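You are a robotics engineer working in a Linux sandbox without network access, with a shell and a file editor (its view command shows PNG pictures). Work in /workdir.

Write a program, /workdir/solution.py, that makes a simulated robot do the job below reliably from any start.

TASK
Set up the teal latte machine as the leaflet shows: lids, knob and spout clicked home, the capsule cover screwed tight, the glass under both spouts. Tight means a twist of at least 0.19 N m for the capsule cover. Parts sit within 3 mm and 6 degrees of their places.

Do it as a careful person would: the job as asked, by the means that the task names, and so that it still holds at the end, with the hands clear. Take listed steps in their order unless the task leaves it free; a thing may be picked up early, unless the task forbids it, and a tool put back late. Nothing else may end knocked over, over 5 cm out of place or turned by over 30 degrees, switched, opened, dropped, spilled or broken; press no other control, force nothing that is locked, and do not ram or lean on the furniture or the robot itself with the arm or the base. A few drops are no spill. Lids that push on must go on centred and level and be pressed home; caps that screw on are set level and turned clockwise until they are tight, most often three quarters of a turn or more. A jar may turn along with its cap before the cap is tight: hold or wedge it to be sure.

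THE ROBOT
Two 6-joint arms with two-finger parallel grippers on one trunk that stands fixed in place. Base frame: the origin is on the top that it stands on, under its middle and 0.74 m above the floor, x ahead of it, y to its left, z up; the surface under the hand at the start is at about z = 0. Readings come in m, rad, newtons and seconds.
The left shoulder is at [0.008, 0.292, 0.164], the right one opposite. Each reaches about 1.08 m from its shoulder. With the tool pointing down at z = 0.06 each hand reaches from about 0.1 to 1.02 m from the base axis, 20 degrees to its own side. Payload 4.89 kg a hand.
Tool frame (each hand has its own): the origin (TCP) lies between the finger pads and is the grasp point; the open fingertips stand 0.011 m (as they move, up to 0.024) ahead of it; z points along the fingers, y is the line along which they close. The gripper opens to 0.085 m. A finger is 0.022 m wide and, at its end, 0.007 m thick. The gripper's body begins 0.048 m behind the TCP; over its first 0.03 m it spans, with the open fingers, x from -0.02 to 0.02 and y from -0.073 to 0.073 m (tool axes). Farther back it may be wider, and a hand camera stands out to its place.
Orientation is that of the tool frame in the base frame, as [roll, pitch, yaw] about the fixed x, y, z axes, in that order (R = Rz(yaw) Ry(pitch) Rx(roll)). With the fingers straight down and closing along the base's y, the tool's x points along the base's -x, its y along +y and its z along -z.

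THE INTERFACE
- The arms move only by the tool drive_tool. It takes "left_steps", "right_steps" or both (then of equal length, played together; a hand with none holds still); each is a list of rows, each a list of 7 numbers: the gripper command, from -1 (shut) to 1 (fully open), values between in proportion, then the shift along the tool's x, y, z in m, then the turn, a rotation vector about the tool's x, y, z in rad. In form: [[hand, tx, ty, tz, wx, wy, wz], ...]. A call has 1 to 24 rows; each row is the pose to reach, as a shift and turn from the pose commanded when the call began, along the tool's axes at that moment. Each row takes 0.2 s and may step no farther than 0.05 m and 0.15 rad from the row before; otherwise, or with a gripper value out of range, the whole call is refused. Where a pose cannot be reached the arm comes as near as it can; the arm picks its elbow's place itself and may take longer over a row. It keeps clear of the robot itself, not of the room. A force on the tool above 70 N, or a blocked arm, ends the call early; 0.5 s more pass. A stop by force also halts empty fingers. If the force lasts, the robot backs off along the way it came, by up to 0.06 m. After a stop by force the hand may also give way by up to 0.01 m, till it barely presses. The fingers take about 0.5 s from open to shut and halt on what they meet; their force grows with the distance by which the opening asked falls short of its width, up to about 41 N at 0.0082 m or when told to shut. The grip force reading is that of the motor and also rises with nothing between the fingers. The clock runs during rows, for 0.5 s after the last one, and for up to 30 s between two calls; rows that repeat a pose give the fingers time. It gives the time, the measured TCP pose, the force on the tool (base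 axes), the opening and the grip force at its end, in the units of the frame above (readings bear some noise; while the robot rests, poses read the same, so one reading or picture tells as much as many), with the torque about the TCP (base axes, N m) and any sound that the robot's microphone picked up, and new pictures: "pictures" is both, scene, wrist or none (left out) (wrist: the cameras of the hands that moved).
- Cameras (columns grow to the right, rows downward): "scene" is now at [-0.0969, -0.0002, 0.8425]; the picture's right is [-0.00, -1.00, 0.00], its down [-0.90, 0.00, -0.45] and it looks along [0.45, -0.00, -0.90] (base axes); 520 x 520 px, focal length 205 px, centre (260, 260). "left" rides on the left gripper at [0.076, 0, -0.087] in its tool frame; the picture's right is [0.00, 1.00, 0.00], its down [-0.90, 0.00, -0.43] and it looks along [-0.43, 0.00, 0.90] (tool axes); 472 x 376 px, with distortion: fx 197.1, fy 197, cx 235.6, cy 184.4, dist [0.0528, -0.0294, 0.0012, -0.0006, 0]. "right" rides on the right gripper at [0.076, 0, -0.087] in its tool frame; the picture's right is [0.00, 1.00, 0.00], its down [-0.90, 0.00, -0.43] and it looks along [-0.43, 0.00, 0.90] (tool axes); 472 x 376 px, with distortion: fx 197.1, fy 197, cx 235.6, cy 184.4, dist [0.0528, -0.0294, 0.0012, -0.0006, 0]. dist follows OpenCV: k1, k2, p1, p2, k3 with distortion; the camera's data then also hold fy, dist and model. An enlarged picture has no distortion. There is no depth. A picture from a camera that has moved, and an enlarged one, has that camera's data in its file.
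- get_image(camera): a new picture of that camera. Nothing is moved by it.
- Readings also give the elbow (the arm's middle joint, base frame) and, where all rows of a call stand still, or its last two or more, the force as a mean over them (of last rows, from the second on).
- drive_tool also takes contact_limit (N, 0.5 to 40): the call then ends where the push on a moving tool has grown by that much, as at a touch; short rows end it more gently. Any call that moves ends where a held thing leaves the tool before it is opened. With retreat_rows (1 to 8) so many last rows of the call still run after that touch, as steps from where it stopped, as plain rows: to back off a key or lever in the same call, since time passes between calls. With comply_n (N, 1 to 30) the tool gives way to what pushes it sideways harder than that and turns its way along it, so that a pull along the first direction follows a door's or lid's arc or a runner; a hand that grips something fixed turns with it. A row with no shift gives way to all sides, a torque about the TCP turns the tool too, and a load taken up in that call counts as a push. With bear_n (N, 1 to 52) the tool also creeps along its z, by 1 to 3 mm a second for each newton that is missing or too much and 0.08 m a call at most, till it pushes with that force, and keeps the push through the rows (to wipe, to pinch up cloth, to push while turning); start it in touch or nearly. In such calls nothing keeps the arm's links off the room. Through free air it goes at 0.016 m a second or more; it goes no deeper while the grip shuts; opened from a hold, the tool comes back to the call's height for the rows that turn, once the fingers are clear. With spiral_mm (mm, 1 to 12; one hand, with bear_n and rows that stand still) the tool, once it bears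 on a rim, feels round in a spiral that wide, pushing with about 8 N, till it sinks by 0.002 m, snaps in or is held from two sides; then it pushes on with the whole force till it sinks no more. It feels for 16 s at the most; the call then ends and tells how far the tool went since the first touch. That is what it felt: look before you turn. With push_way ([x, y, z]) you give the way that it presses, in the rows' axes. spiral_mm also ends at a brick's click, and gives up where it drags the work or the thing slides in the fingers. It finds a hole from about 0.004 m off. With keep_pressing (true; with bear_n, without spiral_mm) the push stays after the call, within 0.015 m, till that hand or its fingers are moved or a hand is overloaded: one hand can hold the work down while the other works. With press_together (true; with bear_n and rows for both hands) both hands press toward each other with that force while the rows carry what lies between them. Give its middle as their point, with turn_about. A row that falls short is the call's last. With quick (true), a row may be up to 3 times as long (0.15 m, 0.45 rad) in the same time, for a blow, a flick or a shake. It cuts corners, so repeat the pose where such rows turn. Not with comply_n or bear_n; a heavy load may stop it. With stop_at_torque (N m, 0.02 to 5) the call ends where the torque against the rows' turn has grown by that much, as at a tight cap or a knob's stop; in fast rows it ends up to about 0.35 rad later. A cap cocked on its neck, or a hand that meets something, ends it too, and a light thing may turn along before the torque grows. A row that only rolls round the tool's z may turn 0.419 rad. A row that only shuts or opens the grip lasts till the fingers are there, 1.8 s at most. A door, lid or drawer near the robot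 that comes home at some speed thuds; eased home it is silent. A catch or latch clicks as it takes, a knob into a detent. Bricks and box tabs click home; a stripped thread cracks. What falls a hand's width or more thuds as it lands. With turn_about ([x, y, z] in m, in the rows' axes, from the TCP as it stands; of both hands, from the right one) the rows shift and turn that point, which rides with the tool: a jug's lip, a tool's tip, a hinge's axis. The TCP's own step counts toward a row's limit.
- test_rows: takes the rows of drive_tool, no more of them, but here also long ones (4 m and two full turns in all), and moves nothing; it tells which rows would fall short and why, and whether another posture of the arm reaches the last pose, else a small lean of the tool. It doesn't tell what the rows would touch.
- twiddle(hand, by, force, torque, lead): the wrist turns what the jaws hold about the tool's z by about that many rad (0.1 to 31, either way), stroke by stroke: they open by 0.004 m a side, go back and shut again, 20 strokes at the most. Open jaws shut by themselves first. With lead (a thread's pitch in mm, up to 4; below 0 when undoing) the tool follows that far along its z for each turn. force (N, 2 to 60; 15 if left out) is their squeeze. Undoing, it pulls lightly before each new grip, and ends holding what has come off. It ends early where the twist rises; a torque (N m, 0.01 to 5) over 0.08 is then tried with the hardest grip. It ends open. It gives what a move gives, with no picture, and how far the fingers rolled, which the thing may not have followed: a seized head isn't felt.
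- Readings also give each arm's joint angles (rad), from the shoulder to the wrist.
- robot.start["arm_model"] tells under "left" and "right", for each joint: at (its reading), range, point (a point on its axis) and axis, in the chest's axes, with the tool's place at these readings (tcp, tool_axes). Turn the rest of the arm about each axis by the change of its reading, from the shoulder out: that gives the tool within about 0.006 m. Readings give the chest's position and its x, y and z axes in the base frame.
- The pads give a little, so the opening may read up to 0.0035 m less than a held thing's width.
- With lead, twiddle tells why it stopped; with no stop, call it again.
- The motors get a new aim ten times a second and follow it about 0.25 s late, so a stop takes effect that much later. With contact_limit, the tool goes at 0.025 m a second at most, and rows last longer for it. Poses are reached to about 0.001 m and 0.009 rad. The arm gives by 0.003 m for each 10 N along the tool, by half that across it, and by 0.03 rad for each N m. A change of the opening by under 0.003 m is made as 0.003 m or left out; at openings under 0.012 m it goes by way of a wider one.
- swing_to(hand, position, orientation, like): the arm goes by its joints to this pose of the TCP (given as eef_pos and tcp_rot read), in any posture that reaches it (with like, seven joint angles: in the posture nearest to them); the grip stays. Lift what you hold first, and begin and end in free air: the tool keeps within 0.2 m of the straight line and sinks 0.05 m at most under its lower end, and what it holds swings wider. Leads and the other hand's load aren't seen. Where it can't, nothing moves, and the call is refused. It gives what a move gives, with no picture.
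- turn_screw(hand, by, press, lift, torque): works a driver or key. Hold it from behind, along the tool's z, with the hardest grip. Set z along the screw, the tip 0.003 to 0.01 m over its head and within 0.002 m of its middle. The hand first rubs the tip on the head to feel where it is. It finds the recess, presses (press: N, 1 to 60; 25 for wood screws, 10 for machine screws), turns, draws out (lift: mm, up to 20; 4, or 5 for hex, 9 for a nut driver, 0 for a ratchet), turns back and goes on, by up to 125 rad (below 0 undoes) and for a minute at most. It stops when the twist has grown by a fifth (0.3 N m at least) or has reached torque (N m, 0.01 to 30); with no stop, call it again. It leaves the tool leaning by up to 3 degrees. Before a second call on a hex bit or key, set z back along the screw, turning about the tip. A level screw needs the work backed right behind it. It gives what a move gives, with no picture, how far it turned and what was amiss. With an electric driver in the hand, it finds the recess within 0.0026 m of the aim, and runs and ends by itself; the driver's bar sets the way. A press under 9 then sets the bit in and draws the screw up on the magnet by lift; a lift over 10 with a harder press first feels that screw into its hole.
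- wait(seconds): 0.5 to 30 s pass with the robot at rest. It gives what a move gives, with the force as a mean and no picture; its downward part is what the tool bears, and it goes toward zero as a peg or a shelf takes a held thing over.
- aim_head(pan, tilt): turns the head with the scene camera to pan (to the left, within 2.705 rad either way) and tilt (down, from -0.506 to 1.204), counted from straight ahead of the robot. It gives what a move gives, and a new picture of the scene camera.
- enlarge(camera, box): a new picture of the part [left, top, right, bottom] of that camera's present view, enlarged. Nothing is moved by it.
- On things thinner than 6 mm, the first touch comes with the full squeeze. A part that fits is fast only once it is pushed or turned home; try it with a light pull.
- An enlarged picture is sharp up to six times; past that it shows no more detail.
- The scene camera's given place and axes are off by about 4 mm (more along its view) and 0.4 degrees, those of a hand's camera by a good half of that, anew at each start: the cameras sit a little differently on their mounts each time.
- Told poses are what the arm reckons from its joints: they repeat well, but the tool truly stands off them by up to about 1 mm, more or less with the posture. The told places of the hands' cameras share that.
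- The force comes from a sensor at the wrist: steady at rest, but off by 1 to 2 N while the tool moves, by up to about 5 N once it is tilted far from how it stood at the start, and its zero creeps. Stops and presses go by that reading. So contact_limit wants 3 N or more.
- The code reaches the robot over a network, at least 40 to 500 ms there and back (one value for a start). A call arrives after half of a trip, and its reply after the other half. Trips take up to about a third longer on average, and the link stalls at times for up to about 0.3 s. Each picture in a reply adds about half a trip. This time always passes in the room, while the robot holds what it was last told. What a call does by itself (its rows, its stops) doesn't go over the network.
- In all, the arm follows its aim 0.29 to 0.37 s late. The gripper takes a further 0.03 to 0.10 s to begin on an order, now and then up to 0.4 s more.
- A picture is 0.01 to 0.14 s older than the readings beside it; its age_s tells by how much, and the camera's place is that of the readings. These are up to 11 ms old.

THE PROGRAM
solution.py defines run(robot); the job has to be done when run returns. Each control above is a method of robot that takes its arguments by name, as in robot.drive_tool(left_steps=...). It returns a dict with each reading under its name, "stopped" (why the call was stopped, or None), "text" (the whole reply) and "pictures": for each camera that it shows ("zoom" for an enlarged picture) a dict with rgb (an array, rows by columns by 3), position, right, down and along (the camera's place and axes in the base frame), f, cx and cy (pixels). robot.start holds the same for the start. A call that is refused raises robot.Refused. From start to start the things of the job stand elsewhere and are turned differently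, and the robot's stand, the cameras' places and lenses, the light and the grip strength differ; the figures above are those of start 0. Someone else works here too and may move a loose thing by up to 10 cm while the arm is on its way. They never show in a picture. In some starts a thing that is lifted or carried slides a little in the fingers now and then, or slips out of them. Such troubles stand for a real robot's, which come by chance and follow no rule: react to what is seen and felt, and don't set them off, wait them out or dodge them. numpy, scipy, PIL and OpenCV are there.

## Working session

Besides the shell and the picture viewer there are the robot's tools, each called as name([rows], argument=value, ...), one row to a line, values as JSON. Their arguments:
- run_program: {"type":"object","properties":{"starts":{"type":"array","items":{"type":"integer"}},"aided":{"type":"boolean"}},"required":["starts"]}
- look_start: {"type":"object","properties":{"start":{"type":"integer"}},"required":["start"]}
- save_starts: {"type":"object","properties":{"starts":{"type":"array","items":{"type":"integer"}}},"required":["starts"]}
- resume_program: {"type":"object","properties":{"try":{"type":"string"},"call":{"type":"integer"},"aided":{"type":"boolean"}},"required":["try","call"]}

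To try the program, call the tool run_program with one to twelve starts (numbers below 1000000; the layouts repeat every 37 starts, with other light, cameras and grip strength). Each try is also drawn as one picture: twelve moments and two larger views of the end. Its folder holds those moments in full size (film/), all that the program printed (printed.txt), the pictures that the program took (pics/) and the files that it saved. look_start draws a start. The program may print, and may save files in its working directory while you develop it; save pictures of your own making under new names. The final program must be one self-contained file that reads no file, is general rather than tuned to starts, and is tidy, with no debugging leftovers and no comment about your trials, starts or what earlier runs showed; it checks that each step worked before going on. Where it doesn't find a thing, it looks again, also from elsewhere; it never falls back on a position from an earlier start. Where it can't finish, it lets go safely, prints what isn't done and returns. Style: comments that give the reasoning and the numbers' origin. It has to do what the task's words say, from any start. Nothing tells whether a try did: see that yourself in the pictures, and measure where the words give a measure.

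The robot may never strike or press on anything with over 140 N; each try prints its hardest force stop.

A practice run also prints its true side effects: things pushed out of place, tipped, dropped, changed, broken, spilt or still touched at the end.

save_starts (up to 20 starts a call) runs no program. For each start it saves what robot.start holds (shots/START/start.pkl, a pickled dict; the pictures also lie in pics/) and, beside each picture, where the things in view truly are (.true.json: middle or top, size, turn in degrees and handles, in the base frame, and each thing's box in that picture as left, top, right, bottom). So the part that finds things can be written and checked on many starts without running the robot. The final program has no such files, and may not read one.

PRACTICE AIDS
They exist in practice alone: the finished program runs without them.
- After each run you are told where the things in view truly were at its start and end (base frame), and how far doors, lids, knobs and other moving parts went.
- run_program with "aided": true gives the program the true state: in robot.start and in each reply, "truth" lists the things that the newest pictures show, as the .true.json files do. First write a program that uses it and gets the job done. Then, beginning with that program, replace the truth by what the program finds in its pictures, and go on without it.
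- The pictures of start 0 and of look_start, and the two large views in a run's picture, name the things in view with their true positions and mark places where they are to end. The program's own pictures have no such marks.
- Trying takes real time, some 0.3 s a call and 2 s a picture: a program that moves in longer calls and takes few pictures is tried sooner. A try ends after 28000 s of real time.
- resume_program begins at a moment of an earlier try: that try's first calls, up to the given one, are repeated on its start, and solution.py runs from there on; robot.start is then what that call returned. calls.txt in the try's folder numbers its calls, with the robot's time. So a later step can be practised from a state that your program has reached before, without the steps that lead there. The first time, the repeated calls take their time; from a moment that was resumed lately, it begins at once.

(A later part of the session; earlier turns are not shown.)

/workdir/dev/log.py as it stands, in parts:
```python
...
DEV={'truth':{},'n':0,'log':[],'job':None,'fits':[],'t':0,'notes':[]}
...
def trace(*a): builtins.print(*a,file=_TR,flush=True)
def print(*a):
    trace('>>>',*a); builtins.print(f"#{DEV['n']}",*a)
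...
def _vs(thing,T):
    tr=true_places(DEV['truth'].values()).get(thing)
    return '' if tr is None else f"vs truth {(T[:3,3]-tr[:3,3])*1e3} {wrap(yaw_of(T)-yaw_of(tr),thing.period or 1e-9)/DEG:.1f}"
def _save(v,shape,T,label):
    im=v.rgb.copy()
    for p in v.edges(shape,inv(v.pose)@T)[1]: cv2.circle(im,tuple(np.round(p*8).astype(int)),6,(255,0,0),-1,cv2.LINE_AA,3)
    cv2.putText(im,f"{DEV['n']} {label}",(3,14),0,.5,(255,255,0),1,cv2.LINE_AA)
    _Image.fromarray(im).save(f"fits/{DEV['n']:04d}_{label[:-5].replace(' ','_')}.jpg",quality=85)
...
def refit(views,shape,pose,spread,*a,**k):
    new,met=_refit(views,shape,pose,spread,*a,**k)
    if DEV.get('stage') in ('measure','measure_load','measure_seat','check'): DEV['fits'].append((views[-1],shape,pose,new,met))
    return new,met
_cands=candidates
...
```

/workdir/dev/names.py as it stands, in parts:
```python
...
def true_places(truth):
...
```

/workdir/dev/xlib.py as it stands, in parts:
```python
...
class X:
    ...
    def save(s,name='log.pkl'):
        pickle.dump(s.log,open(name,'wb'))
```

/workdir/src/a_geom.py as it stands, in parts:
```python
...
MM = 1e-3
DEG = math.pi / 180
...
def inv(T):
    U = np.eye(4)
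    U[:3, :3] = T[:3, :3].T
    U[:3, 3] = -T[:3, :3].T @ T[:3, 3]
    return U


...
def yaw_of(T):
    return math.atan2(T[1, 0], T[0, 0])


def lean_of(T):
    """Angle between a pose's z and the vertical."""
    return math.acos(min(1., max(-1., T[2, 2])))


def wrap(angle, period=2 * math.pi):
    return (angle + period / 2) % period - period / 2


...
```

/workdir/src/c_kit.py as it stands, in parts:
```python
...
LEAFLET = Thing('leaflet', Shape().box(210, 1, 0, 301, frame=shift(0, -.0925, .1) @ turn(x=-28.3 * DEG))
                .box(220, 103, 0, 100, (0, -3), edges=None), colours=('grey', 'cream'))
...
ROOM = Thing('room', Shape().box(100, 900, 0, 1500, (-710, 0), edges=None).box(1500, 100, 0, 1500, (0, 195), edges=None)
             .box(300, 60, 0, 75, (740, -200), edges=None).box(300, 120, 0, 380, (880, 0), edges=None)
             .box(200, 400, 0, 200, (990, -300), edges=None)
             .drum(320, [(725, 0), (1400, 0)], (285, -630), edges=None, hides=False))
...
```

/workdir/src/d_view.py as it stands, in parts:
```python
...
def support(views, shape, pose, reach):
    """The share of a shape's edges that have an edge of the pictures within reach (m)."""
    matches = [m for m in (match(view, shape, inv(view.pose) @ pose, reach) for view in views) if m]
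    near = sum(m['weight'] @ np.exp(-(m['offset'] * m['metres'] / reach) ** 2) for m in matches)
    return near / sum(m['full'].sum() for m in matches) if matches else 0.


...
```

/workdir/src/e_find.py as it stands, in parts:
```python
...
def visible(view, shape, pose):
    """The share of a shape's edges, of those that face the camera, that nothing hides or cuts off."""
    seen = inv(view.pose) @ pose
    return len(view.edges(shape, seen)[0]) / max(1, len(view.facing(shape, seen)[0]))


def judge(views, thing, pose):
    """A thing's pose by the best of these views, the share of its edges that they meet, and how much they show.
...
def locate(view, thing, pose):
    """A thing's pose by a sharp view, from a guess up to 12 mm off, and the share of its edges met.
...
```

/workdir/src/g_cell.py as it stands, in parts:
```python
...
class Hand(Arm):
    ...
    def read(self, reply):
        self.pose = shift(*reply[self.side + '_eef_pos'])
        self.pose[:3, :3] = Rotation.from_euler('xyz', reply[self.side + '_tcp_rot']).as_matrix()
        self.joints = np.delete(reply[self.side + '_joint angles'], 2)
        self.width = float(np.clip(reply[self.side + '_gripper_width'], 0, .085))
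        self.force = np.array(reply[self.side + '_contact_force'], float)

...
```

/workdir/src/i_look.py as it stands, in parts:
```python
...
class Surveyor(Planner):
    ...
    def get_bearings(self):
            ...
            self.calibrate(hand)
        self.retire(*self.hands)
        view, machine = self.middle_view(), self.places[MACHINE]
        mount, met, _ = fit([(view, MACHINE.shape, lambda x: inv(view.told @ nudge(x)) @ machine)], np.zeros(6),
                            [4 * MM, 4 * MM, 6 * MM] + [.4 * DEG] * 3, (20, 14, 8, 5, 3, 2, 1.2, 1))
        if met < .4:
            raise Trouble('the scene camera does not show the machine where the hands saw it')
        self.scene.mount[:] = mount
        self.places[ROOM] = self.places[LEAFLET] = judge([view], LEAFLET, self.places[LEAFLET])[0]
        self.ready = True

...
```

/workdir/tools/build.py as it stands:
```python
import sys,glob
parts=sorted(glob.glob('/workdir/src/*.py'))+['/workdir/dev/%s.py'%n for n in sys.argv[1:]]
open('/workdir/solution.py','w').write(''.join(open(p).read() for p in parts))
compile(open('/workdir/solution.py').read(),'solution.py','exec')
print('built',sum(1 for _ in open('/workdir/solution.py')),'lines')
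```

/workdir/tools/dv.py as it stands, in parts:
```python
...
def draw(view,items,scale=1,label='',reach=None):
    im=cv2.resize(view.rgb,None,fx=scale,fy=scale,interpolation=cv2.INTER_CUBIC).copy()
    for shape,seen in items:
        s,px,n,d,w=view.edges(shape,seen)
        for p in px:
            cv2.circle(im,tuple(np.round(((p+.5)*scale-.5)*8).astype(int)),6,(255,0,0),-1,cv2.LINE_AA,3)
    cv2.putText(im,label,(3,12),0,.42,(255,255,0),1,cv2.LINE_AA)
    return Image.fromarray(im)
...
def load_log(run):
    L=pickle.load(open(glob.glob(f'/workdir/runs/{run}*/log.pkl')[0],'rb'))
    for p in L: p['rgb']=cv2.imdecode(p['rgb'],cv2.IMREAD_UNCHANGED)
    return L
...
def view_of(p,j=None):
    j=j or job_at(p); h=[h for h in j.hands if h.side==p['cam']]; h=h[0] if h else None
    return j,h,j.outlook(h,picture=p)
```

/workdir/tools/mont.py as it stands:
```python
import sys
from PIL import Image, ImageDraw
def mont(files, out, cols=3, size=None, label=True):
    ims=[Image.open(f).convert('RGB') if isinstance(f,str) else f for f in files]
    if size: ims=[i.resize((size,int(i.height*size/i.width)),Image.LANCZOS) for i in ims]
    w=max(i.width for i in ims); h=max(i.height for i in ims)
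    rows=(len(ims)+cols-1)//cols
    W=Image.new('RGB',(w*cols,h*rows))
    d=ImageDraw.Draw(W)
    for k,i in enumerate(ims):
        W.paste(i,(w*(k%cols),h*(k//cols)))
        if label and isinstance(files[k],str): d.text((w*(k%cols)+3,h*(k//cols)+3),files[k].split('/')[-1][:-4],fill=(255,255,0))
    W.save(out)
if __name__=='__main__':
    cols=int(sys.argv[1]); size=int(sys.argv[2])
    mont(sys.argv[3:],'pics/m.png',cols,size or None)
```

```bash
cd /workdir; cat src/j_job.py dev/log.py dev/names.py dev/only_survey.py tools/dv.py
```

```text
# ---------------------------------------------------------------- the job

# How far a thing may be from where it is thought to be: shift (m) and turn (rad), in its own axes.
IN_SEAT = np.array([1.5 * MM, 1.5 * MM, .7 * MM, .15 * DEG, .15 * DEG, .7 * DEG])
AT_MOUTH = np.array([1 * MM, 1 * MM, .05 * MM, .01 * DEG, .01 * DEG, .2 * DEG])
LET_GO = np.array([2 * MM, 2 * MM, 1.5 * MM, 1.5 * DEG, 1.5 * DEG, 2 * DEG])
# Between the pads, in level axes with y from pad to pad: as it was taken, and after it has slid.
IN_HAND = np.array([.4 * MM, .6 * MM, .5 * MM, .4 * DEG, .3 * DEG, .5 * DEG])
SLID = np.array([2 * MM, .6 * MM, 2 * MM, .4 * DEG, 2.5 * DEG, .5 * DEG])
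# A shape that lies right has 0.6 to 0.9 of its edges met, one that lies wrong less than half.
SEEN = .5
# Where a part lands on its seat's rim, it is tried here (m), in steps smaller than the tightest fit.
PECKS = [(0, 0), (0, 0)] + [(r * MM * math.cos(a), r * MM * math.sin(a)) for r, count in ((.8, 6), (1.6, 10), (2.4, 14))
                            for a in np.arange(count) * 2 * math.pi / count]


class Job(Surveyor):

    # --- measuring

    def measure(self, hand, part):
        """Put a loose part's place right by a close look, or give it up if it isn't there."""
        pose = self.places[part]
        view = self.look(hand, apply(pose, part.shape.hull))
        self.places[part], met = locate(view, part, pose)
        if met < SEEN:
            self.lose(part, pose)
            raise Trouble(f'the {part.name} does not show where it was')

    def measure_load(self, hand):
        """See how the load sits in the fingers; it may have slid anywhere between the pads."""
        part, pose = hand.load[0], hand.load_pose
        view = self.look(hand, apply(pose, part.shape.hull), .02)
        pads = hand.pose @ shift(z=fingertip(hand.width) - 7 * MM)
        slid = [pads @ shift(x * MM, 0, z * MM) @ inv(pads) @ pose
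                for x in np.arange(-12, 13, 2) for z in np.arange(-8, 23, 2)]
        slid.sort(key=lambda guess: -support([view], part.shape, guess, 1.5 * MM))
        pads[:3, :3] = turn(z=math.atan2(-pads[0, 1], pads[1, 1]))[:3, :3]
        fits = [refit([view], part.shape, guess, spread, (2.5, 1.5, 1, .8, .8), pads)
                for guess, spread in [(pose, IN_HAND)] + [(guess, SLID) for guess in slid[:4]]]
        # Of two fits that are alike the shorter slide is the likelier, and no slide is likelier still.
        found, met = max(fits[1:], key=lambda result: result[1] - 8 * norm((result[0] - pose)[:3, 3]))
        if met < fits[0][1] + .05:
            found, met = fits[0]
        if met < .45:
            raise Trouble(f'the {part.name} does not sit in the fingers as it was taken')
        hand.load = part, inv(hand.pose) @ found

    def measure_seat(self, hand, part):
        """The seat as this camera sees it from here.

        The load is measured from the same place, so the errors of camera and arm cancel out.
        """
        host = self.places[part.host]
        reach = max(part.radius + .015, .045)
        mouth = apply(host @ part.seat, [(x, y, part.depth) for x in (-reach, reach) for y in (-reach, reach)])
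        view = self.look(hand, mouth, 0)
        found, met = refit([view], part.host.shape, host, IN_SEAT)
        if met < .4:
            self.lose(MACHINE, self.places[MACHINE])
            raise Trouble(f'the {part.host.name} does not show where it was')
        close, met = refit([view], part.socket, found, AT_MOUTH, (1.2, .8, .8))
        return self.seat_of(part, close if met > SEEN else found)

    # --- taking

    def take(self, plan):
        part, hand, width = plan.part, plan.hand, plan.part.grips[plan.grip].width
        self.travel(self.other(hand), plan.rest)
        self.travel(hand, hover(part, self.places[part], plan.tool))
        self.jaws(hand, opened(width))
        self.measure(hand, part)
        self.go(hand, hover(part, self.places[part], plan.tool))
        self.go(hand, self.places[part] @ plan.tool, contact_limit=5)
        # Someone may have moved it meanwhile, so the last look comes just before the fingers shut.
        self.measure(hand, part)
        pose = self.places[part]
        self.settle(hand, pose @ plan.tool, within=.4 * MM)
        # The capsule is thin and gets half the squeeze.
        self.jaws(hand, width - (4 * MM if part is CAPSULE else 10 * MM))
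        if not (hand.opening + MM < hand.width < width + 2 * MM):
            self.jaws(hand, opened(width))
            self.lose(part, pose)
            raise Trouble(f'the fingers did not meet the {part.name}')
        hand.load = part, inv(hand.pose) @ self.places.pop(part)
        self.go(hand, hover(part, pose, plan.tool), .012)
        self.measure_load(hand)

    # --- placing

    def set_down(self, hand, spot):
        """Lower the load onto this spot of the bench, till it touches, and let go."""
        part = hand.load[0]
        self.travel(hand, hand.carrying_to(self.way_in(part, spot)[0]))
        self.line(hand, hand.carrying_to(raised(spot, -.02)), 3 * MM, contact_limit=4)
        self.let_go(hand)
        self.places[part] = shift(*self.places[part][:2, 3] - spot[:2, 3]) @ spot

    def put(self, plan):
        part, hand = plan.part, plan.hand
        self.travel(hand, hand.carrying_to(self.way_in(part, self.seat_of(part) @ plan.spin)[0]))
        self.measure_load(hand)
        goal = self.measure_seat(hand, part) @ plan.spin
        self.clicked = False
        self.insert(hand, part, goal)
        if part is COVER:
            self.screw(hand)
        elif part.catch:
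            # The pads hold some 25 N along them before they slide.
            self.press(hand, 18)
        self.let_go(hand)
        if part is TRAY:
            self.slide_tray(hand)
            goal = shift(*self.places[MACHINE][:3, 1] * TRAY_OUT) @ goal
        self.places[part] = goal
        if part.catch and not self.clicked:
            self.press_with_fingertips(hand, part)
        self.check(hand, part, goal)

    def insert(self, hand, part, goal):
        """Lower the load till it lies in its seat, or on its catch. Where it meets the rim, try beside."""
        def entered():
            return hand.load_pose[2, 3] - goal[2, 3] < part.catch + 2 * MM

        # A push on the rim of a wide part would tip it in the fingers; a thin stem may rub as it goes in.
        limit = 7 if part in (TUBE, KNOB, SPOUT) else 4
        for offset in PECKS:
            _, entry, there = self.way_in(part, shift(*offset) @ goal)
            self.go(hand, hand.carrying_to(entry), 8 * MM, contact_limit=5)
            self.settle(hand, hand.carrying_to(entry), hand.load[1][:3, 3])
            self.line(hand, hand.carrying_to(raised(there, -3 * MM)), 1.5 * MM, contact_limit=limit)
            if not entered():
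                self.measure_load(hand)
            if entered():
                return
            self.go(hand, raised(hand.pose, entry[2, 3] - hand.load_pose[2, 3]), 5 * MM)
        raise Trouble(f'the {part.name} does not go into its seat')

    def press(self, hand, force):
        """Push down till there is a click or this force. The arm gives, so that 3 mm add 7 N."""
        start, free, asked = hand.pose, hand.force[2], 0
        while not self.clicked and hand.force[2] - free < force and asked < (force / 2 + 3) * MM:
            asked += 3 * MM
            if self.drive(hand, [raised(hand.pose, -k * MM) for k in (1, 2, 3, 3, 3)])['stopped']:
                return
        if asked:
            self.go(hand, raised(hand.pose, asked - (start[2, 3] - hand.pose[2, 3])), 4 * MM)

    def press_with_fingertips(self, hand, part):
        """Push a part home from above, with more than the 45 N that the stiffest catch takes."""
        way = self.fingertip_press(hand, part)
        if way is None:
            raise Trouble(f'no room to press the {part.name} home')
        self.jaws(hand, 0)
        self.travel(hand, way[0])
        for _ in range(2):
            self.go(hand, raised(way[1], 6 * MM), contact_limit=5)
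            self.line(hand, raised(way[1], -4 * MM), 1.5 * MM, contact_limit=4)
            self.press(hand, 50)
            self.go(hand, way[0])
            if self.clicked:
                return

    def screw(self, hand):
        """Turn the cover till it is tight: 0.3 N m, half as much again as is asked for."""
        rolled = 0
        for _ in range(4):
            text = self.call('twiddle', hand=hand.side, by=6.3, force=25, torque=.3, lead=2)['text']
            rolled += float(re.search(r'rolled: ([-\d.]+)', text)[1])
            if 'torque asked' in text:
                break
        self.clicked = 'torque asked' in text and rolled > 1.5 * math.pi
        if not self.clicked:
            # Tight after less than three quarters of a turn, it sits cocked; never tight, it has missed the thread.
            self.call('twiddle', hand=hand.side, by=-min(rolled, 9) - 2, force=25, lead=-2)
            self.let_go(hand)
            raise Trouble('the capsule cover has not run down its thread')

    def let_go(self, hand):
        part = hand.load[0]
        self.places[part], hand.load = hand.load_pose, None
        self.jaws(hand, opened(hand.width + MM))
        self.go(hand, backed(hand.pose), .012)

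    def slide_tray(self, hand):
        way = self.tray_push(hand, self.places)
        if way is None:
            raise Trouble('no room to push the drip tray in')
        above, before, home = way
        self.jaws(hand, 0)
        self.travel(hand, above)
        self.go(hand, before, contact_limit=5)
        self.line(hand, between(before, home, 1.12), 2.5 * MM, contact_limit=5)
        self.go(hand, between(hand.pose, before, .3))
        self.go(hand, raised(hand.pose, .06))

    def check(self, hand, part, goal):
        """See that a part has stayed in its seat, if need be by a second look from elsewhere."""
        if hand.opening < .01:
            self.jaws(hand, .085)
        # The cover's handle may have come to point anywhere.
        spins = part.turns[:12] if part is COVER else [np.eye(4)]
        view = self.look(hand, apply(goal, part.shape.hull))
        for again in (False, True):
            view = again and self.go_and_see(hand, part, goal, .012, distance=.25) or view
            found, met = max((refit([view], part.shape, goal @ spin, LET_GO) for spin in spins), key=lambda fit: fit[1])
            off = inv(goal) @ found
            # Without a click, only its height can tell that a part is past its catch.
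            low = self.clicked or not part.catch or off[2, 3] < part.catch / 2
            askew = lean_of(off) if len(part.turns) > 2 else norm(rotvec(off))
            if met > .4 and low and norm(off[:3, 3]) < 3 * MM and askew < 4.5 * DEG:
                # What looks the same turned by half counts as unturned, since further seats go by its axes.
                seat = self.places[part.host] @ part.seat
                self.places[part] = seat @ turn(z=yaw_of(inv(seat) @ found) * (part is COVER))
                self.seated.append(part)
                return
        self.places[part] = found
        if met < SEEN:
            self.lose(part, goal)
        raise Trouble(f'the {part.name} does not sit in its place')

    # --- the whole job

    def back_off(self):
        """Bring a hand that is among things out into free air: up, back along itself, or out of the bay."""
        for hand in self.hands:
            space = self.space(hand)
            if space.gaps(hand.joints, hand.width, hand.load)[0] < .015 or hand.pose[2, 3] < .12:
                ways = [.07 * UP, -.07 * hand.pose[:3, 2], (-.07, 0, 2 * MM)]
                lines = [chain([hand.pose, shift(*way) @ hand.pose], 5)[1:] for way in ways]
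                best = max(lines, key=lambda line: space.gaps(hand.solve(line), hand.width, hand.load).sum())
                self.line(hand, best[-1], .01, contact_limit=10)

    def choose(self, part):
        """The plan that puts a part in, or that makes way for it; if need be, with both arms out of the way."""
        for _ in range(2):
            if plan := self.plan(part) or self.detour(part):
                return plan
            self.retire(*self.hands)
        return None

    def install(self, part):
        plan, tries, troubled = None, 0, False
        for _ in range(14):
            try:
                if troubled:
                    self.back_off()
                troubled = False
                self.survey(part)
                if not (plan and plan.hand.load):
                    plan, tries = self.choose(part), 0
                    if not plan:
                        break
                    self.take(plan)
                tries += 1
                # What has failed twice is set down, to be taken afresh.
                if tries > 2 and plan.part not in IN_BLOCK and (spot := self.parking(plan.hand)) is not None:
                    self.set_down(plan.hand, spot)
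                elif plan.spot is not None:
                    self.set_down(plan.hand, plan.spot @ plan.spin)
                else:
                    self.put(plan)
                    return
            except Trouble as trouble:
                print(f'Trouble: {trouble}.')
                troubled = True
                if plan:
                    self.failures.update([(plan.part, plan.hand, plan.grip), (plan.part, plan.hand)])
        raise Trouble(f'the {part.name} could not be fitted')

    def wind_up(self):
        """Set down what is still held, and bring the hands clear."""
        for hand in sorted(self.hands, key=lambda hand: not hand.load):
            try:
                self.back_off()
                if hand.load and (spot := self.parking(hand)) is not None:
                    self.set_down(hand, spot)
                self.retire(hand)
            except Trouble as trouble:
                print(f'Trouble: {trouble}.')


def run(robot):
    job = Job(robot)
    try:
        for part in PARTS:
            job.install(part)
    except Trouble as trouble:
        print(f'Giving up: {trouble}.')
    finally:
        job.wind_up()
    left = [part.name for part in PARTS if part not in job.seated]
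    print(f'Not fitted: {", ".join(left)}.' if left else 'The latte machine is set up.')

import pickle, traceback, os, builtins, time as _time
from PIL import Image as _Image
np.set_printoptions(precision=2,suppress=True,linewidth=200)
DEV={'truth':{},'n':0,'log':[],'job':None,'fits':[],'t':0,'notes':[]}
os.makedirs('fits',exist_ok=True)
_TR=open('trace.txt','w')
def trace(*a): builtins.print(*a,file=_TR,flush=True)
def print(*a):
    trace('>>>',*a); builtins.print(f"#{DEV['n']}",*a)
SHAPES={id(t.shape):t for t in TRUE_NAMES.values()}
SOCKETS={id(p.socket):p for p in PARTS}
class _Robot:
    def __init__(s,robot): s.robot=robot; s.start=robot.start; s.Refused=robot.Refused
    def __getattr__(s,control):
        def f(**a):
            DEV['n']+=1; r=getattr(s.robot,control)(**a); DEV['last']=r; return r
        return f
_call=Cell.call
def _logged(self,control,**a):
    DEV['job']=self; DEV['last']=None
    try: return _call(self,control,**a)
    finally:
        if DEV['last']: _note(self,control,a,DEV['last'])
def _note(self,control,a,r):
    DEV['t']=r.get('time',DEV['t'])
    for t in r.get('truth') or []:
        o=DEV['truth'].get(t['name']); DEV['truth'][t['name']]=t
        th=TRUE_NAMES.get(t['name'])
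        if o and th in self.places and th not in self.seated and norm(np.subtract(o['centre'],t['centre']))>.004 and norm(np.subtract(t['centre'][:2],self.places[th][:2,3]))>(.03 if th is SPOUT else .006): print(f"TRUTH MOVED {t['name']} {o['centre']} -> {t['centre']} tilt {t.get('tilt')}")
    extra=[l for l in r['text'].split('\n') if l and not l.startswith(('left_','right_','time','chest','head pan','left:','right:','zoom','scene','left joints allow','right joints allow'))]
    h=[x for x in self.hands if x.side+'_steps' in a or a.get('hand')==x.side]
    if h and (r['stopped'] or extra or control!='drive_tool' or DEV.get('all')):
        h=h[0]; txt=' | '.join(extra).replace('the force on the tool changed by as much as was asked; the commanded pose now lies on the row\'s line, as far along as the tool got','TOUCH')
        trace(f"    #{DEV['n']} t={r['time']:.0f} {control} {h.side} p={h.pose[:3,3]*1e3} F={h.force} M={np.array(r[h.side+'_moment'])} w={h.width*1e3:.1f} ff={r[h.side+'_finger_force']}", txt[:330])
    for k,p in r['pictures'].items():
        DEV['log'].append(dict(p,n=DEV['n'],kind=k,cam=a.get('camera'),truth=dict(DEV['truth']),seen=[t['name'] for t in r.get('truth') or []],stage=DEV.get('stage'),
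            places={t.name:P.copy() for t,P in self.places.items()},seated=[t.name for t in self.seated],scene_mount=self.scene.mount.copy(),
            hunches=[(t.name,P.copy()) for t,P in self.hunches],
            hands={x.side:dict(pose=x.pose.copy(),joints=x.joints.copy(),width=x.width,mount=x.camera.mount.copy(),on_carrier=x.camera.on_carrier,load=x.load and (x.load[0].name,x.load[1].copy())) for x in self.hands}))
        DEV['log'][-1]['rgb']=cv2.imencode('.png',p['rgb'])[1]
Cell.call=_logged
def _vs(thing,T):
    tr=true_places(DEV['truth'].values()).get(thing)
    return '' if tr is None else f"vs truth {(T[:3,3]-tr[:3,3])*1e3} {wrap(yaw_of(T)-yaw_of(tr),thing.period or 1e-9)/DEG:.1f}"
def _save(v,shape,T,label):
    im=v.rgb.copy()
    for p in v.edges(shape,inv(v.pose)@T)[1]: cv2.circle(im,tuple(np.round(p*8).astype(int)),6,(255,0,0),-1,cv2.LINE_AA,3)
    cv2.putText(im,f"{DEV['n']} {label}",(3,14),0,.5,(255,255,0),1,cv2.LINE_AA)
    _Image.fromarray(im).save(f"fits/{DEV['n']:04d}_{label[:-5].replace(' ','_')}.jpg",quality=85)
_refit=refit
def refit(views,shape,pose,spread,*a,**k):
    new,met=_refit(views,shape,pose,spread,*a,**k)
    if DEV.get('stage') in ('measure','measure_load','measure_seat','check'): DEV['fits'].append((views[-1],shape,pose,new,met))
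    return new,met
_cands=candidates
def candidates(things,views,hunches=()):
    t0=_time.process_time(); out=_cands(things,views,hunches)
    trace(f"    #{DEV['n']} search {len(things)} things, {len(views)} views, {_time.process_time()-t0:.1f} s", [t.name for t,_ in hunches])
    for m,t,T in out[:3 if hunches else 16]:
        if m>.3: trace(f"        {m:.2f} {t.name} {T[:3,3]*1e3} lean {lean_of(T)/DEG:.0f} {_vs(t,T)}")
    if hunches and out: _save(views[0],out[0][1].shape,out[0][2],f"{out[0][1].name} {out[0][0]:.2f}")
    return out
_judge=judge
def judge(views,thing,pose):
    r=_judge(views,thing,pose)
    if DEV.get('stage')=='review': trace(f"    #{DEV['n']} review {DEV['log'][-1]['cam']} {thing.name} met {r[1]:.2f} moved {norm(r[0][:3,3]-pose[:3,3])*1e3:.1f}", 'DOUBT' if r[1]<.4 or norm(r[0][:3,3]-pose[:3,3])>.005 else '')
    return r
def _flush():
    F=DEV['fits']; DEV['fits']=[]
    for key in dict.fromkeys((id(f[0]),id(f[1])) for f in F):
        G=[f for f in F if (id(f[0]),id(f[1]))==key]; v,shape,_,new,met=max(G,key=lambda f:f[4]); pose=G[0][2]; key=key[1]
        if DEV.get('was')=='measure_load' and met<G[0][4]+.05: v,shape,_,new,met=G[0]
        thing=SHAPES.get(key) or SOCKETS[key].host; name=thing.name+('' if key in SHAPES else ' socket')
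        trace(f"    #{DEV['n']} {DEV.get('was')} {name} met {met:.2f} moved {(new[:3,3]-pose[:3,3])*1e3} {rotvec(inv(pose)@new)/DEG}",_vs(thing,new))
        _save(v,shape,new,f"{name} {met:.2f}")
def _wrap(name,announce,flush=False,after=None):
    f=getattr(Job,name,None)
    if f is None: return
    def g(self,*a,**k):
        d=[x.name if isinstance(x,Thing) else x.side if isinstance(x,Hand) else f"{x.part.name} [{x.hand.side} cost {x.cost:.1f} tilt {math.asin(np.clip(x.tool[2,0],-1,1))/-DEG:.0f} w {x.part.grips[x.grip].width*1e3:.0f}{' BENCH' if x.spot is not None else ''}]" if isinstance(x,Plan) else '' for x in a]
        if announce: trace(f"#{DEV['n']} t={DEV['t']:.0f} == {name}",*d)
        old=DEV.get('stage'); DEV['stage']=name; was=DEV.get('all')
        if name in ('press',): DEV['all']=True
        if flush: DEV['fits']=[]
        try: return f(self,*a,**k)
        finally:
            DEV['stage']=old; DEV['all']=was; DEV['was']=name
            if flush: _flush()
            if after: after(self,*a)
    setattr(Job,name,g)
def _short(self,hand,part,goal=None):
    if hand.load and goal is not None: trace(f"    {part.name}: load - goal {(hand.load_pose[:3,3]-goal[:3,3])*1e3} F={hand.force}")
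def _cal(self,hand=None):
    c=hand.camera if hand else self.scene
    if MACHINE in self.places: trace('    mount',c.mount[:3]*1e3,c.mount[3:]/DEG,'machine',_vs(MACHINE,self.places[MACHINE]),'leaflet',_vs(LEAFLET,self.places.get(LEAFLET,np.eye(4))))
for _n in ('take','put','set_down','slide_tray','press_with_fingertips','screw','back_off','detour','go_and_see','lose','wind_up','tiles'): _wrap(_n,True)
for _n in ('calibrate','get_bearings'): _wrap(_n,True,after=_cal)
for _n in ('review','follow_hunches'): _wrap(_n,False)
for _n in ('measure','measure_load','measure_seat','check'): _wrap(_n,False,True)
for _n in ('insert','press'): _wrap(_n,False,after=_short)
_run=run
def run(robot):
    for t in robot.start.get('truth') or []: DEV['truth'][t['name']]=t
    try: _run(_Robot(robot))
    except Exception:
        trace(traceback.format_exc()); builtins.print(traceback.format_exc()[-600:])
    pickle.dump(DEV['log'],open('log.pkl','wb'))
    job=DEV['job']
    if DEV['truth']:
        job.call('get_image',camera='scene')
        TP=true_places(DEV['truth'].values()); W={MACHINE:TP[MACHINE]}; bad=[]
        for p in PARTS:
            W[p]=W[p.host]@p.seat; d=inv(W[p])@TP[p]; yaw=wrap(yaw_of(d),p.period if len(p.turns)<3 else 1e-9)/DEG
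            trace('final',p.name,d[:3,3]*1e3,round(yaw,1))
            if norm(d[:3,3])>.0025 or abs(yaw)>4: bad.append(f"{p.name} {norm(d[:3,3])*1e3:.1f} mm {yaw:.0f} deg")
        builtins.print('off:',bad if len(bad)<4 else len(bad))
    builtins.print(f"calls {DEV['n']} time {DEV['t']:.0f} cpu {_time.process_time():.0f}")
TRUE_NAMES={'teal latte machine':MACHINE,'small drip tray':TRAY,'drip grid':GRID,'tall water tank':TANK,'water tank lid':TANK_LID,'purple coffee capsule':CAPSULE,'capsule cover':COVER,'short milk container':CONTAINER,'frothing lid':FROTHING_LID,'suction tube':TUBE,'froth knob':KNOB,'milk spout':SPOUT,'latte glass':GLASS,'drying block':BLOCK,'leaflet':LEAFLET}
def true_places(truth):
    out={}
    for t in truth:
        th=TRUE_NAMES.get(t['name'])
        if th is None: continue
        z=0 if th in (LEAFLET,MACHINE,BLOCK) else t['foot_top_z'][0]
        P=standing(*t['centre'][:2],t['yaw']*DEG,z)
        if th is SPOUT: P=standing(*t['centre'][:2],t['yaw']*DEG,t['centre'][2])@turn(y=-t['tilt']*DEG)@shift(.024,0,-.015)
        out[th]=P
    if BLOCK not in out and TUBE in out:
        out[BLOCK]=out[TUBE]@inv(IN_BLOCK[TUBE]); out[BLOCK][2,3]=0
    if LEAFLET in out: out[ROOM]=out[LEAFLET]
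    return out
def _only(self,part):
    self.survey(part)
    TP=true_places(DEV['truth'].values())
    e={t.name:(round(norm((T-TP[t])[:3,3])*1e3,1),round(wrap(yaw_of(T)-yaw_of(TP[t]),t.period or 1e-9)/DEG)) for t,T in self.places.items() if t in TP}
    print('missing',[t.name for t in self.missing()],'worst',{k:v for k,v in e.items() if v[0]>2.5 or abs(v[1])>2})
    self.retire(*self.hands); self.review(); print('doubts',[t.name for t,_ in self.hunches])
    raise Trouble('x')
Job.install=_only
import sys,pickle,glob,os
sys.path.insert(0,'/workdir/tools')
for _f in sorted(glob.glob('/workdir/src/*.py')):
    exec(compile(open(_f).read(),_f,'exec'))
from mont import mont
from PIL import Image
np.set_printoptions(precision=2,suppress=True,linewidth=170)
def draw(view,items,scale=1,label='',reach=None):
    im=cv2.resize(view.rgb,None,fx=scale,fy=scale,interpolation=cv2.INTER_CUBIC).copy()
    for shape,seen in items:
        s,px,n,d,w=view.edges(shape,seen)
        for p in px:
            cv2.circle(im,tuple(np.round(((p+.5)*scale-.5)*8).astype(int)),6,(255,0,0),-1,cv2.LINE_AA,3)
    cv2.putText(im,label,(3,12),0,.42,(255,255,0),1,cv2.LINE_AA)
    return Image.fromarray(im)
exec(open('/workdir/dev/names.py').read())
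BY_NAME={t.name:t for t in PARTS+[MACHINE,BLOCK,LEAFLET,ROOM,BENCH,MAST]}
def load_log(run):
    L=pickle.load(open(glob.glob(f'/workdir/runs/{run}*/log.pkl')[0],'rb'))
    for p in L: p['rgb']=cv2.imdecode(p['rgb'],cv2.IMREAD_UNCHANGED)
    return L
class Fake:
    def __init__(s,i=0): s.start=pickle.load(open(f'/workdir/shots/{i}/start.pkl','rb'))
def job_at(p,start=0):
    j=Job(Fake(start)); j.places={BY_NAME[k]:v for k,v in p['places'].items()}
    for h in j.hands:
        d=p['hands'][h.side]; h.pose=d['pose']; h.joints=d['joints']; h.width=d['width']; h.camera.mount[:]=d['mount']; h.camera.on_carrier=d.get('on_carrier',h.camera.on_carrier); h.load=d['load'] and (BY_NAME[d['load'][0]],d['load'][1])
    j.seated=[BY_NAME[n] for n in p.get('seated',[])]
    j.scene.mount[:]=p.get('scene_mount',0)
    if p['cam']=='scene': j.scene.on_carrier=Camera(p,np.eye(4)).on_carrier
    return j
def view_of(p,j=None):
    j=j or job_at(p); h=[h for h in j.hands if h.side==p['cam']]; h=h[0] if h else None
    return j,h,j.outlook(h,picture=p)
```

```bash
cd /workdir; python3 - <<'E'
import re
s=open('dev/log.py').read()
old=s[s.index("_cands=candidates"):s.index("_judge=judge")]
new='''_cands=candidates
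def candidates(things,views):
    t0=_time.process_time(); out=_cands(things,views)
    trace(f"    #{DEV['n']} search {len(things)} things, {len(views)} views, {_time.process_time()-t0:.1f} s")
    for m,t,T in out[:16]:
        if m>.3: trace(f"        {m:.2f} {t.name} {T[:3,3]*1e3} lean {lean_of(T)/DEG:.0f} {_vs(t,T)}")
    return out
_ident=identify
def identify(view,things,hunch):
    m,t,T=out=_ident(view,things,hunch)
    trace(f"    #{DEV['n']} identify {hunch[0].name} -> {m:.2f} {t.name} {T[:3,3]*1e3} lean {lean_of(T)/DEG:.0f} {_vs(t,T)}")
    _save(view,t.shape,T,f"{t.name} {m:.2f}")
    return out
'''
s=s.replace(old,new)
open('dev/log.py','w').write(s)
E
cat > dev/t29.py <<'E'
exec(open('/workdir/tools/dv.py').read())
for run in sys.argv[1:]:
    L=load_log(run)
    S=[p for p in L if p['cam']=='scene' and p['stage']=='get_bearings']
    last=[p for p in L if p['stage']!='get_bearings' and p['n']>S[-1]['n']][0]
    TP=true_places(last['truth'].values()); tr=TP[LEAFLET]
    def e(T): return (T-tr)[:3,3]*1e3, round(wrap(yaw_of(T)-yaw_of(tr))/DEG,2)
    first=S[-1]['places']['leaflet']
    print(run,'first',e(first),'refit',e(last['places']['leaflet']))
    for p in (S[0],S[-1]):
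        p['scene_mount']=last['scene_mount']; p['places']=last['places']
        j,h,v=view_of(p)
        for sp,re_ in (([6*MM,6*MM,.5*MM,.05*DEG,.05*DEG,.5*DEG],(10,7,5,3,2)),([6*MM,6*MM,.5*MM,.05*DEG,.05*DEG,1*DEG],(14,10,7,5,3,2))):
            T,met=refit([v],LEAFLET.shape,first,sp,re_); print('  ',p['n'],e(T),round(met,2),round(visible(v,LEAFLET.shape,T),2))
        T,met=locate(v,LEAFLET,first); print('  locate',e(T),round(met,2), 'support at truth',support([v],LEAFLET.shape,tr,2*MM))
    draw(v,[(LEAFLET.shape,inv(v.pose)@tr)],1.5).save(f'/tmp/leaf_{run[-2:]}.png')
E
python3 dev/t29.py 012_start37 012_start41 012_start45
```

```text
012_start37 first (array([-8.7 ,  2.61,  0.  ]), 0.22) refit (array([-13.01,   5.3 ,   0.  ]), 2.09)
   1 (array([-9.28,  2.38,  0.31]), 1.47) 0.51 0.84
   1 (array([-9.2 ,  2.36,  0.39]), 1.53) 0.52 0.84
  locate (array([-5.92,  2.16, -0.34]), 0.1) 0.53 support at truth 0.3498409955991596
   23 (array([-5.98,  2.21,  0.34]), 0.28) 0.55 0.99
   23 (array([-6.01,  2.22,  0.36]), 0.25) 0.55 0.99
  locate (array([11.05, -3.67, -2.13]), 0.1) 0.73 support at truth 0.2857188494926364
012_start41 first (array([-10.53,  -3.08,   0.  ]), -0.29) refit (array([ 6.81, -3.96,  0.  ]), -0.13)
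   1 (array([-5.  , -0.54, -0.21]), 0.0) 0.55 0.81
   1 (array([-4.98, -0.54, -0.24]), 0.04) 0.55 0.81
  locate (array([-4.38, -0.1 , -0.21]), -0.54) 0.54 support at truth 0.45750078253327797
   24 (array([-5.11, -0.22, -0.23]), 0.26) 0.59 0.88
   24 (array([-5.12, -0.2 , -0.22]), 0.29) 0.59 0.88
  locate (array([ 5.48, -3.59, -5.29]), -0.11) 0.65 support at truth 0.41977857208922376
012_start45 first (array([-4.69,  2.94,  0.  ]), 0.44) refit (array([7.03, 0.92, 0.  ]), 0.13)
   1 (array([-4.44,  0.13, -0.11]), 0.21) 0.51 0.85
   1 (array([-4.45,  0.12, -0.09]), 0.19) 0.52 0.85
  locate (array([-2.68, -0.19,  4.19]), 0.47) 0.8 support at truth 0.4582397112574315
   23 (array([-4.52,  0.29, -0.07]), 0.21) 0.56 0.95
   23 (array([-4.52,  0.29, -0.08]), 0.2) 0.56 0.95
  locate (array([ 9.63,  3.51, -2.25]), 0.12) 0.79 support at truth 0.4131531544843362
```

View /tmp/leaf_37.png

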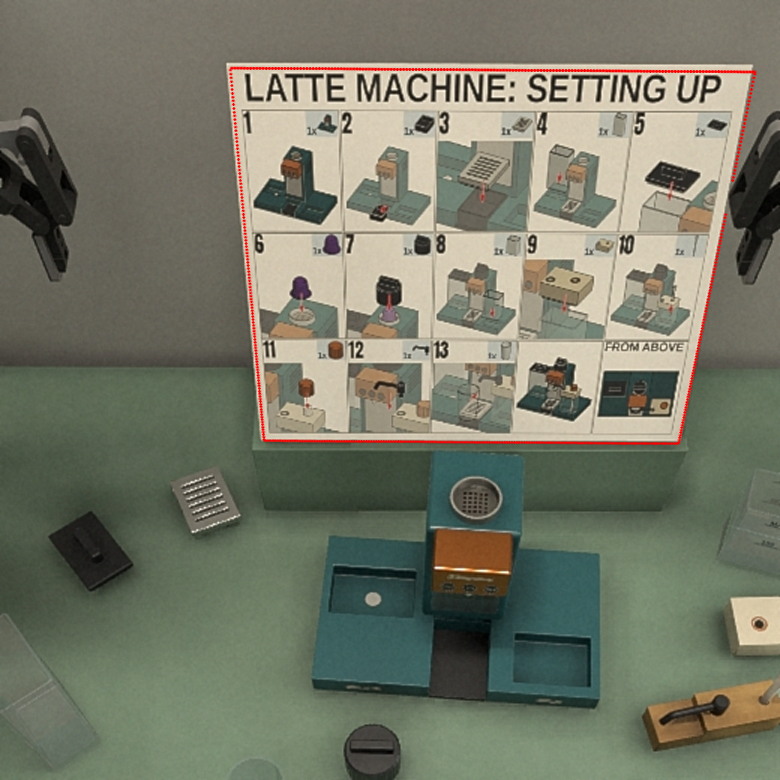

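```bash
cd /workdir; python3 - <<'E'
s=open('src/i_look.py').read()
old="        self.places[ROOM] = self.places[LEAFLET] = judge([view], LEAFLET, self.places[LEAFLET])[0]\n"
new="""        self.places[ROOM] = self.places[LEAFLET] = refit(
            [view], LEAFLET.shape, self.places[LEAFLET], np.r_[6 * MM, 6 * MM, .5 * MM, .05 * DEG, .05 * DEG, .5 * DEG],
            (10, 7, 5, 3, 2))[0]
"""
assert old in s
open('src/i_look.py','w').write(s.replace(old,new))
E
python3 tools/build.py names log
```

```text
built 2145 lines
```

run_program(starts=[74,75,76,77,78,79,80,81,82,83,84,85], aided=true)

```text
start 74: the program ran to its end; ended at 1967 s after 885 calls; force stops 0; side effects: none; picture: runs/013_start74/film.png
truly, at the start (base frame, m): teal latte machine middle [0.373, -0.061, 0.092], turned -94.0 degrees; small drip tray middle [0.122, -0.079, 0.012], turned -168.0 degrees; drip grid middle [0.526, 0.214, 0.007], turned 114.0 degrees; tall water tank middle [0.259, 0.342, 0.07], turned -142.0 degrees; short milk container middle [0.468, -0.384, 0.048], turned 72.0 degrees; suction tube middle [0.273, -0.353, 0.069], turned -79.0 degrees; latte glass middle [0.171, 0.129, 0.038], turned -28.0 degrees; water tank lid middle [0.461, 0.332, 0.013], turned -142.0 degrees; capsule cover middle [0.222, 0.026, 0.023], turned -92.0 degrees; frothing lid middle [0.366, -0.378, 0.015], turned 92.0 degrees; milk spout middle [0.259, -0.282, 0.038], turned -79.0 degrees; leaflet middle [0.624, -0.07, 0.233], turned -90.0 degrees; letter d middle [0.443, -0.546, 0.038], turned -90.0 degrees; letter e middle [0.443, -0.592, 0.038], turned -90.0 degrees; letter h middle [0.387, -0.546, 0.038], turned -90.0 degrees; letter f middle [0.443,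 -0.638, 0.038], turned -90.0 degrees
truly, at the end (base frame, m): teal latte machine middle [0.373, -0.061, 0.092], turned -94.0 degrees; small drip tray middle [0.328, -0.06, 0.02], turned 86.0 degrees; drip grid middle [0.327, -0.061, 0.033], turned -94.0 degrees; tall water tank middle [0.4, 0.067, 0.055], turned -72.0 degrees; purple coffee capsule middle [0.152, -0.28, 0.013], turned 25.0 degrees; short milk container middle [0.468, -0.384, 0.048], turned 72.0 degrees; suction tube middle [0.273, -0.353, 0.069], turned -79.0 degrees; latte glass middle [0.171, 0.129, 0.038], turned -28.0 degrees; water tank lid middle [0.327, 0.042, 0.056], turned -72.0 degrees; capsule cover middle [0.222, 0.026, 0.023], turned -92.0 degrees; frothing lid middle [0.366, -0.378, 0.015], turned 92.0 degrees; froth knob middle [0.251, -0.424, 0.011], turned -26.0 degrees; milk spout middle [0.259, -0.282, 0.038], turned -79.0 degrees; leaflet middle [0.624, -0.07, 0.233], turned -90.0 degrees; drying block middle [0.264, -0.308, 0.018], turned -79.0 degrees; letter d middle [0.443, -0.546, 0.038], turned -90.0 degrees
#85 TRUTH MOVED small drip tray [0.302, -0.058, 0.02] -> [0.328, -0.06, 0.02] tilt 0
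#172 Trouble: the tank lid has slipped out of the fingers.
#206 Trouble: the right hand fell short of its goal.
#218 Trouble: the water tank does not show where it was.
#279 Trouble: the machine is nowhere to be seen.
#294 Trouble: the tank lid has slipped out of the fingers.
#360 Trouble: the tank lid is nowhere to be seen.
#425 Trouble: the tank lid is nowhere to be seen.
#490 Trouble: the tank lid is nowhere to be seen.
#555 Trouble: the tank lid is nowhere to be seen.
#621 Trouble: the tank lid is nowhere to be seen.
#687 Trouble: the tank lid is nowhere to be seen.
#752 Trouble: the tank lid is nowhere to be seen.
#817 Trouble: the tank lid is nowhere to be seen.
#883 Trouble: the tank lid is nowhere to be seen.
#883 Giving up: the tank lid could not be fitted.
#884 Not fitted: tank lid, capsule, capsule cover, milk container, frothing lid, suction tube, froth knob, milk spout, glass.
off: 10
calls 885 time 1966 cpu 178

start 75: the program ran to its end; ended at 385 s after 302 calls; force stops 13, the hardest at 132 N; side effects: lm tank lid is still touched; picture: runs/013_start75/film.png
truly, at the start (base frame, m): teal latte machine middle [0.397, -0.015, 0.092], turned -91.0 degrees; small drip tray middle [0.4, 0.21, 0.012], turned 13.0 degrees; drip grid middle [0.138, 0.123, 0.007], turned -12.0 degrees; tall water tank middle [0.337, 0.421, 0.07], turned 115.0 degrees; purple coffee capsule middle [0.449, -0.221, 0.013], turned -43.0 degrees; short milk container middle [0.242, -0.334, 0.048], turned -25.0 degrees; suction tube middle [0.342, -0.299, 0.069], turned -86.0 degrees; latte glass middle [0.223, 0.138, 0.038], turned 163.0 degrees; water tank lid middle [0.509, 0.303, 0.013], turned -126.0 degrees; capsule cover middle [0.265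, 0.239, 0.023], turned 126.0 degrees; frothing lid middle [0.221, -0.078, 0.015], turned -42.0 degrees; froth knob middle [0.344, -0.417, 0.011], turned -25.0 degrees; milk spout middle [0.337, -0.227, 0.038], turned -86.0 degrees; leaflet middle [0.624, -0.02, 0.233], turned -90.0 degrees; drying block middle [0.339, -0.252, 0.018], turned -86.0 degrees
truly, at the end (base frame, m): teal latte machine middle [0.397, -0.015, 0.092], turned -91.0 degrees; small drip tray middle [0.351, -0.018, 0.02], turned -91.0 degrees; drip grid middle [0.35, -0.017, 0.033], turned -91.0 degrees; tall water tank middle [0.435, 0.261, 0.07], turned -92.0 degrees; purple coffee capsule middle [0.449, -0.221, 0.013], turned -43.0 degrees; short milk container middle [0.242, -0.334, 0.048], turned -25.0 degrees; suction tube middle [0.342, -0.299, 0.069], turned -86.0 degrees; latte glass middle [0.223, 0.138, 0.038], turned 163.0 degrees; water tank lid middle [0.435, 0.261, 0.147], turned 89.0 degrees; capsule cover middle [0.265, 0.239, 0.023], turned 126.0 degrees; frothing lid middle [0.221, -0.078, 0.015], turned -42.0 degrees; froth knob middle [0.344, -0.417, 0.011], turned -25.0 degrees; milk spout middle [0.337, -0.227, 0.038], turned -86.0 degrees; leaflet middle [0.624, -0.02, 0.233], turned -90.0 degrees; drying block middle [0.339, -0.252, 0.018], turned -86.0 degrees; letter d middle [0.443, -0.496, 0.038], turned -90.0 degrees
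om after the stop); the commanded pose is now the measured one.
#219 Trouble: the left hand was stopped: stopped in row 4 (left hand): the force on the tool passed its limit at 84 N (the readings are from after the stop); the commanded pose is now the measured one.
#228 Trouble: the left hand was stopped: stopped in row 4 (left hand): the force on the tool passed its limit at 108 N (the readings are from after the stop); the commanded pose is now the measured one.
#237 Trouble: the left hand was stopped: stopped in row 4 (left hand): the force on the tool passed its limit at 84 N (the readings are from after the stop); the commanded pose is now the measured one.
#246 Trouble: the left hand was stopped: stopped in row 4 (left hand): the force on the tool passed its limit at 85 N (the readings are from after the stop); the commanded pose is now the measured one.
#255 Trouble: the left hand was stopped: stopped in row 4 (left hand): the force on the tool passed its limit at 92 N (the readings are from after the stop); the commanded pose is now the measured one.
#264 Trouble: the left hand was stopped: stopped in row 4 (left hand): the force on the tool passed its limit at 85 N (the readings are from after the stop); the commanded pose is now the measured one.
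#273 Trouble: the left hand was stopped: stopped in row 4 (left hand): the force on the tool passed its limit at 86 N (the readings are from after the stop); the commanded pose is now the measured one.
#282 Trouble: the left hand was stopped: stopped in row 4 (left hand): the force on the tool passed its limit at 132 N (the readings are from after the stop); the commanded pose is now the measured one.
#291 Trouble: the left hand was stopped: stopped in row 4 (left hand): the force on the tool passed its limit at 104 N (the readings are from after the stop); the commanded pose is now the measured one.
#300 Trouble: the left hand was stopped: stopped in row 4 (left hand): the force on the tool passed its limit at 85 N (the readings are from after the stop); the commanded pose is now the measured one.
#300 Giving up: the tank lid could not be fitted.
#301 Trouble: the left hand was stopped: stopped in row 4 (left hand): the force on the tool passed its limit at 102 N (the readings are from after the stop); the commanded pose is now the measured one.
#301 Not fitted: tank lid, capsule, capsule cover, milk container, frothing lid, suction tube, froth knob, milk spout, glass.
off: 10
calls 302 time 385 cpu 60

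start 76: the program ran to its end; ended at 494 s after 312 calls; force stops 13, the hardest at 122 N; side effects: lm tank lid is still touched; picture: runs/013_start76/film.png
truly, at the start (base frame, m): teal latte machine middle [0.357, 0.035, 0.092], turned -91.0 degrees; small drip tray middle [0.186, 0.398, 0.012], turned -25.0 degrees; drip grid middle [0.174, 0.046, 0.007], turned -155.0 degrees; tall water tank middle [0.413, 0.285, 0.07], turned 167.0 degrees; purple coffee capsule middle [0.182, -0.101, 0.013], turned 102.0 degrees; short milk container middle [0.379, -0.23, 0.048], turned 174.0 degrees; suction tube middle [0.296, -0.272, 0.069], turned -84.0 degrees; latte glass middle [0.074, 0.236, 0.038], turned 91.0 degrees; water tank lid middle [0.36, 0.414, 0.013], turned 68.0 degrees; capsule cover middle [0.193, 0.187, 0.023], turned 152.0 degrees; frothing lid middle [0.143, -0.241, 0.015], turned 161.0 degrees; froth knob middle [0.39, -0.349, 0.011], turned -83.0 degrees; milk spout middle [0.288, -0.2, 0.038], turned -84.0 degrees; leaflet middle [0.579, 0.031, 0.233], turned -90.0 degrees; letter d middle [0.393, -0.446, 0.038], turned -90.0 degrees; letter e middle [0.393, -0.492, 0.038], turned -90.0 degrees
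truly, at the end (base frame, m): teal latte machine middle [0.357, 0.035, 0.092], turned -91.0 degrees; small drip tray middle [0.311, 0.033, 0.02], turned -91.0 degrees; drip grid middle [0.31, 0.033, 0.033], turned 89.0 degrees; tall water tank middle [0.425, 0.35, 0.07], turned 94.0 degrees; purple coffee capsule middle [0.182, -0.101, 0.013], turned 102.0 degrees; short milk container middle [0.379, -0.23, 0.048], turned 174.0 degrees; suction tube middle [0.296, -0.272, 0.069], turned -84.0 degrees; latte glass middle [0.074, 0.236, 0.038], turned 91.0 degrees; water tank lid middle [0.425, 0.35, 0.147], turned -86.0 degrees; capsule cover middle [0.193, 0.187, 0.023], turned 152.0 degrees; frothing lid middle [0.143, -0.241, 0.015], turned 161.0 degrees; froth knob middle [0.39, -0.349, 0.011], turned -83.0 degrees; milk spout middle [0.288, -0.2, 0.038], turned -84.0 degrees; leaflet middle [0.579, 0.031, 0.233], turned -90.0 degrees; letter d middle [0.393, -0.446, 0.038], turned -90.0 degrees; letter h middle [0.337, -0.446, 0.038], turned -90.0 degrees
from after the stop); the commanded pose is now the measured one.
#237 Trouble: the left hand was stopped: stopped in row 4 (left hand): the force on the tool passed its limit at 85 N (the readings are from after the stop); the commanded pose is now the measured one.
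#245 Trouble: the left hand was stopped: stopped in row 4 (left hand): the force on the tool passed its limit at 85 N (the readings are from after the stop); the commanded pose is now the measured one.
#253 Trouble: the left hand was stopped: stopped in row 4 (left hand): the force on the tool passed its limit at 94 N (the readings are from after the stop); the commanded pose is now the measured one.
#261 Trouble: the left hand was stopped: stopped in row 4 (left hand): the force on the tool passed its limit at 87 N (the readings are from after the stop); the commanded pose is now the measured one.
#269 Trouble: the left hand was stopped: stopped in row 4 (left hand): the force on the tool passed its limit at 86 N (the readings are from after the stop); the commanded pose is now the measured one.
#277 Trouble: the left hand was stopped: stopped in row 4 (left hand): the force on the tool passed its limit at 101 N (the readings are from after the stop); the commanded pose is now the measured one.
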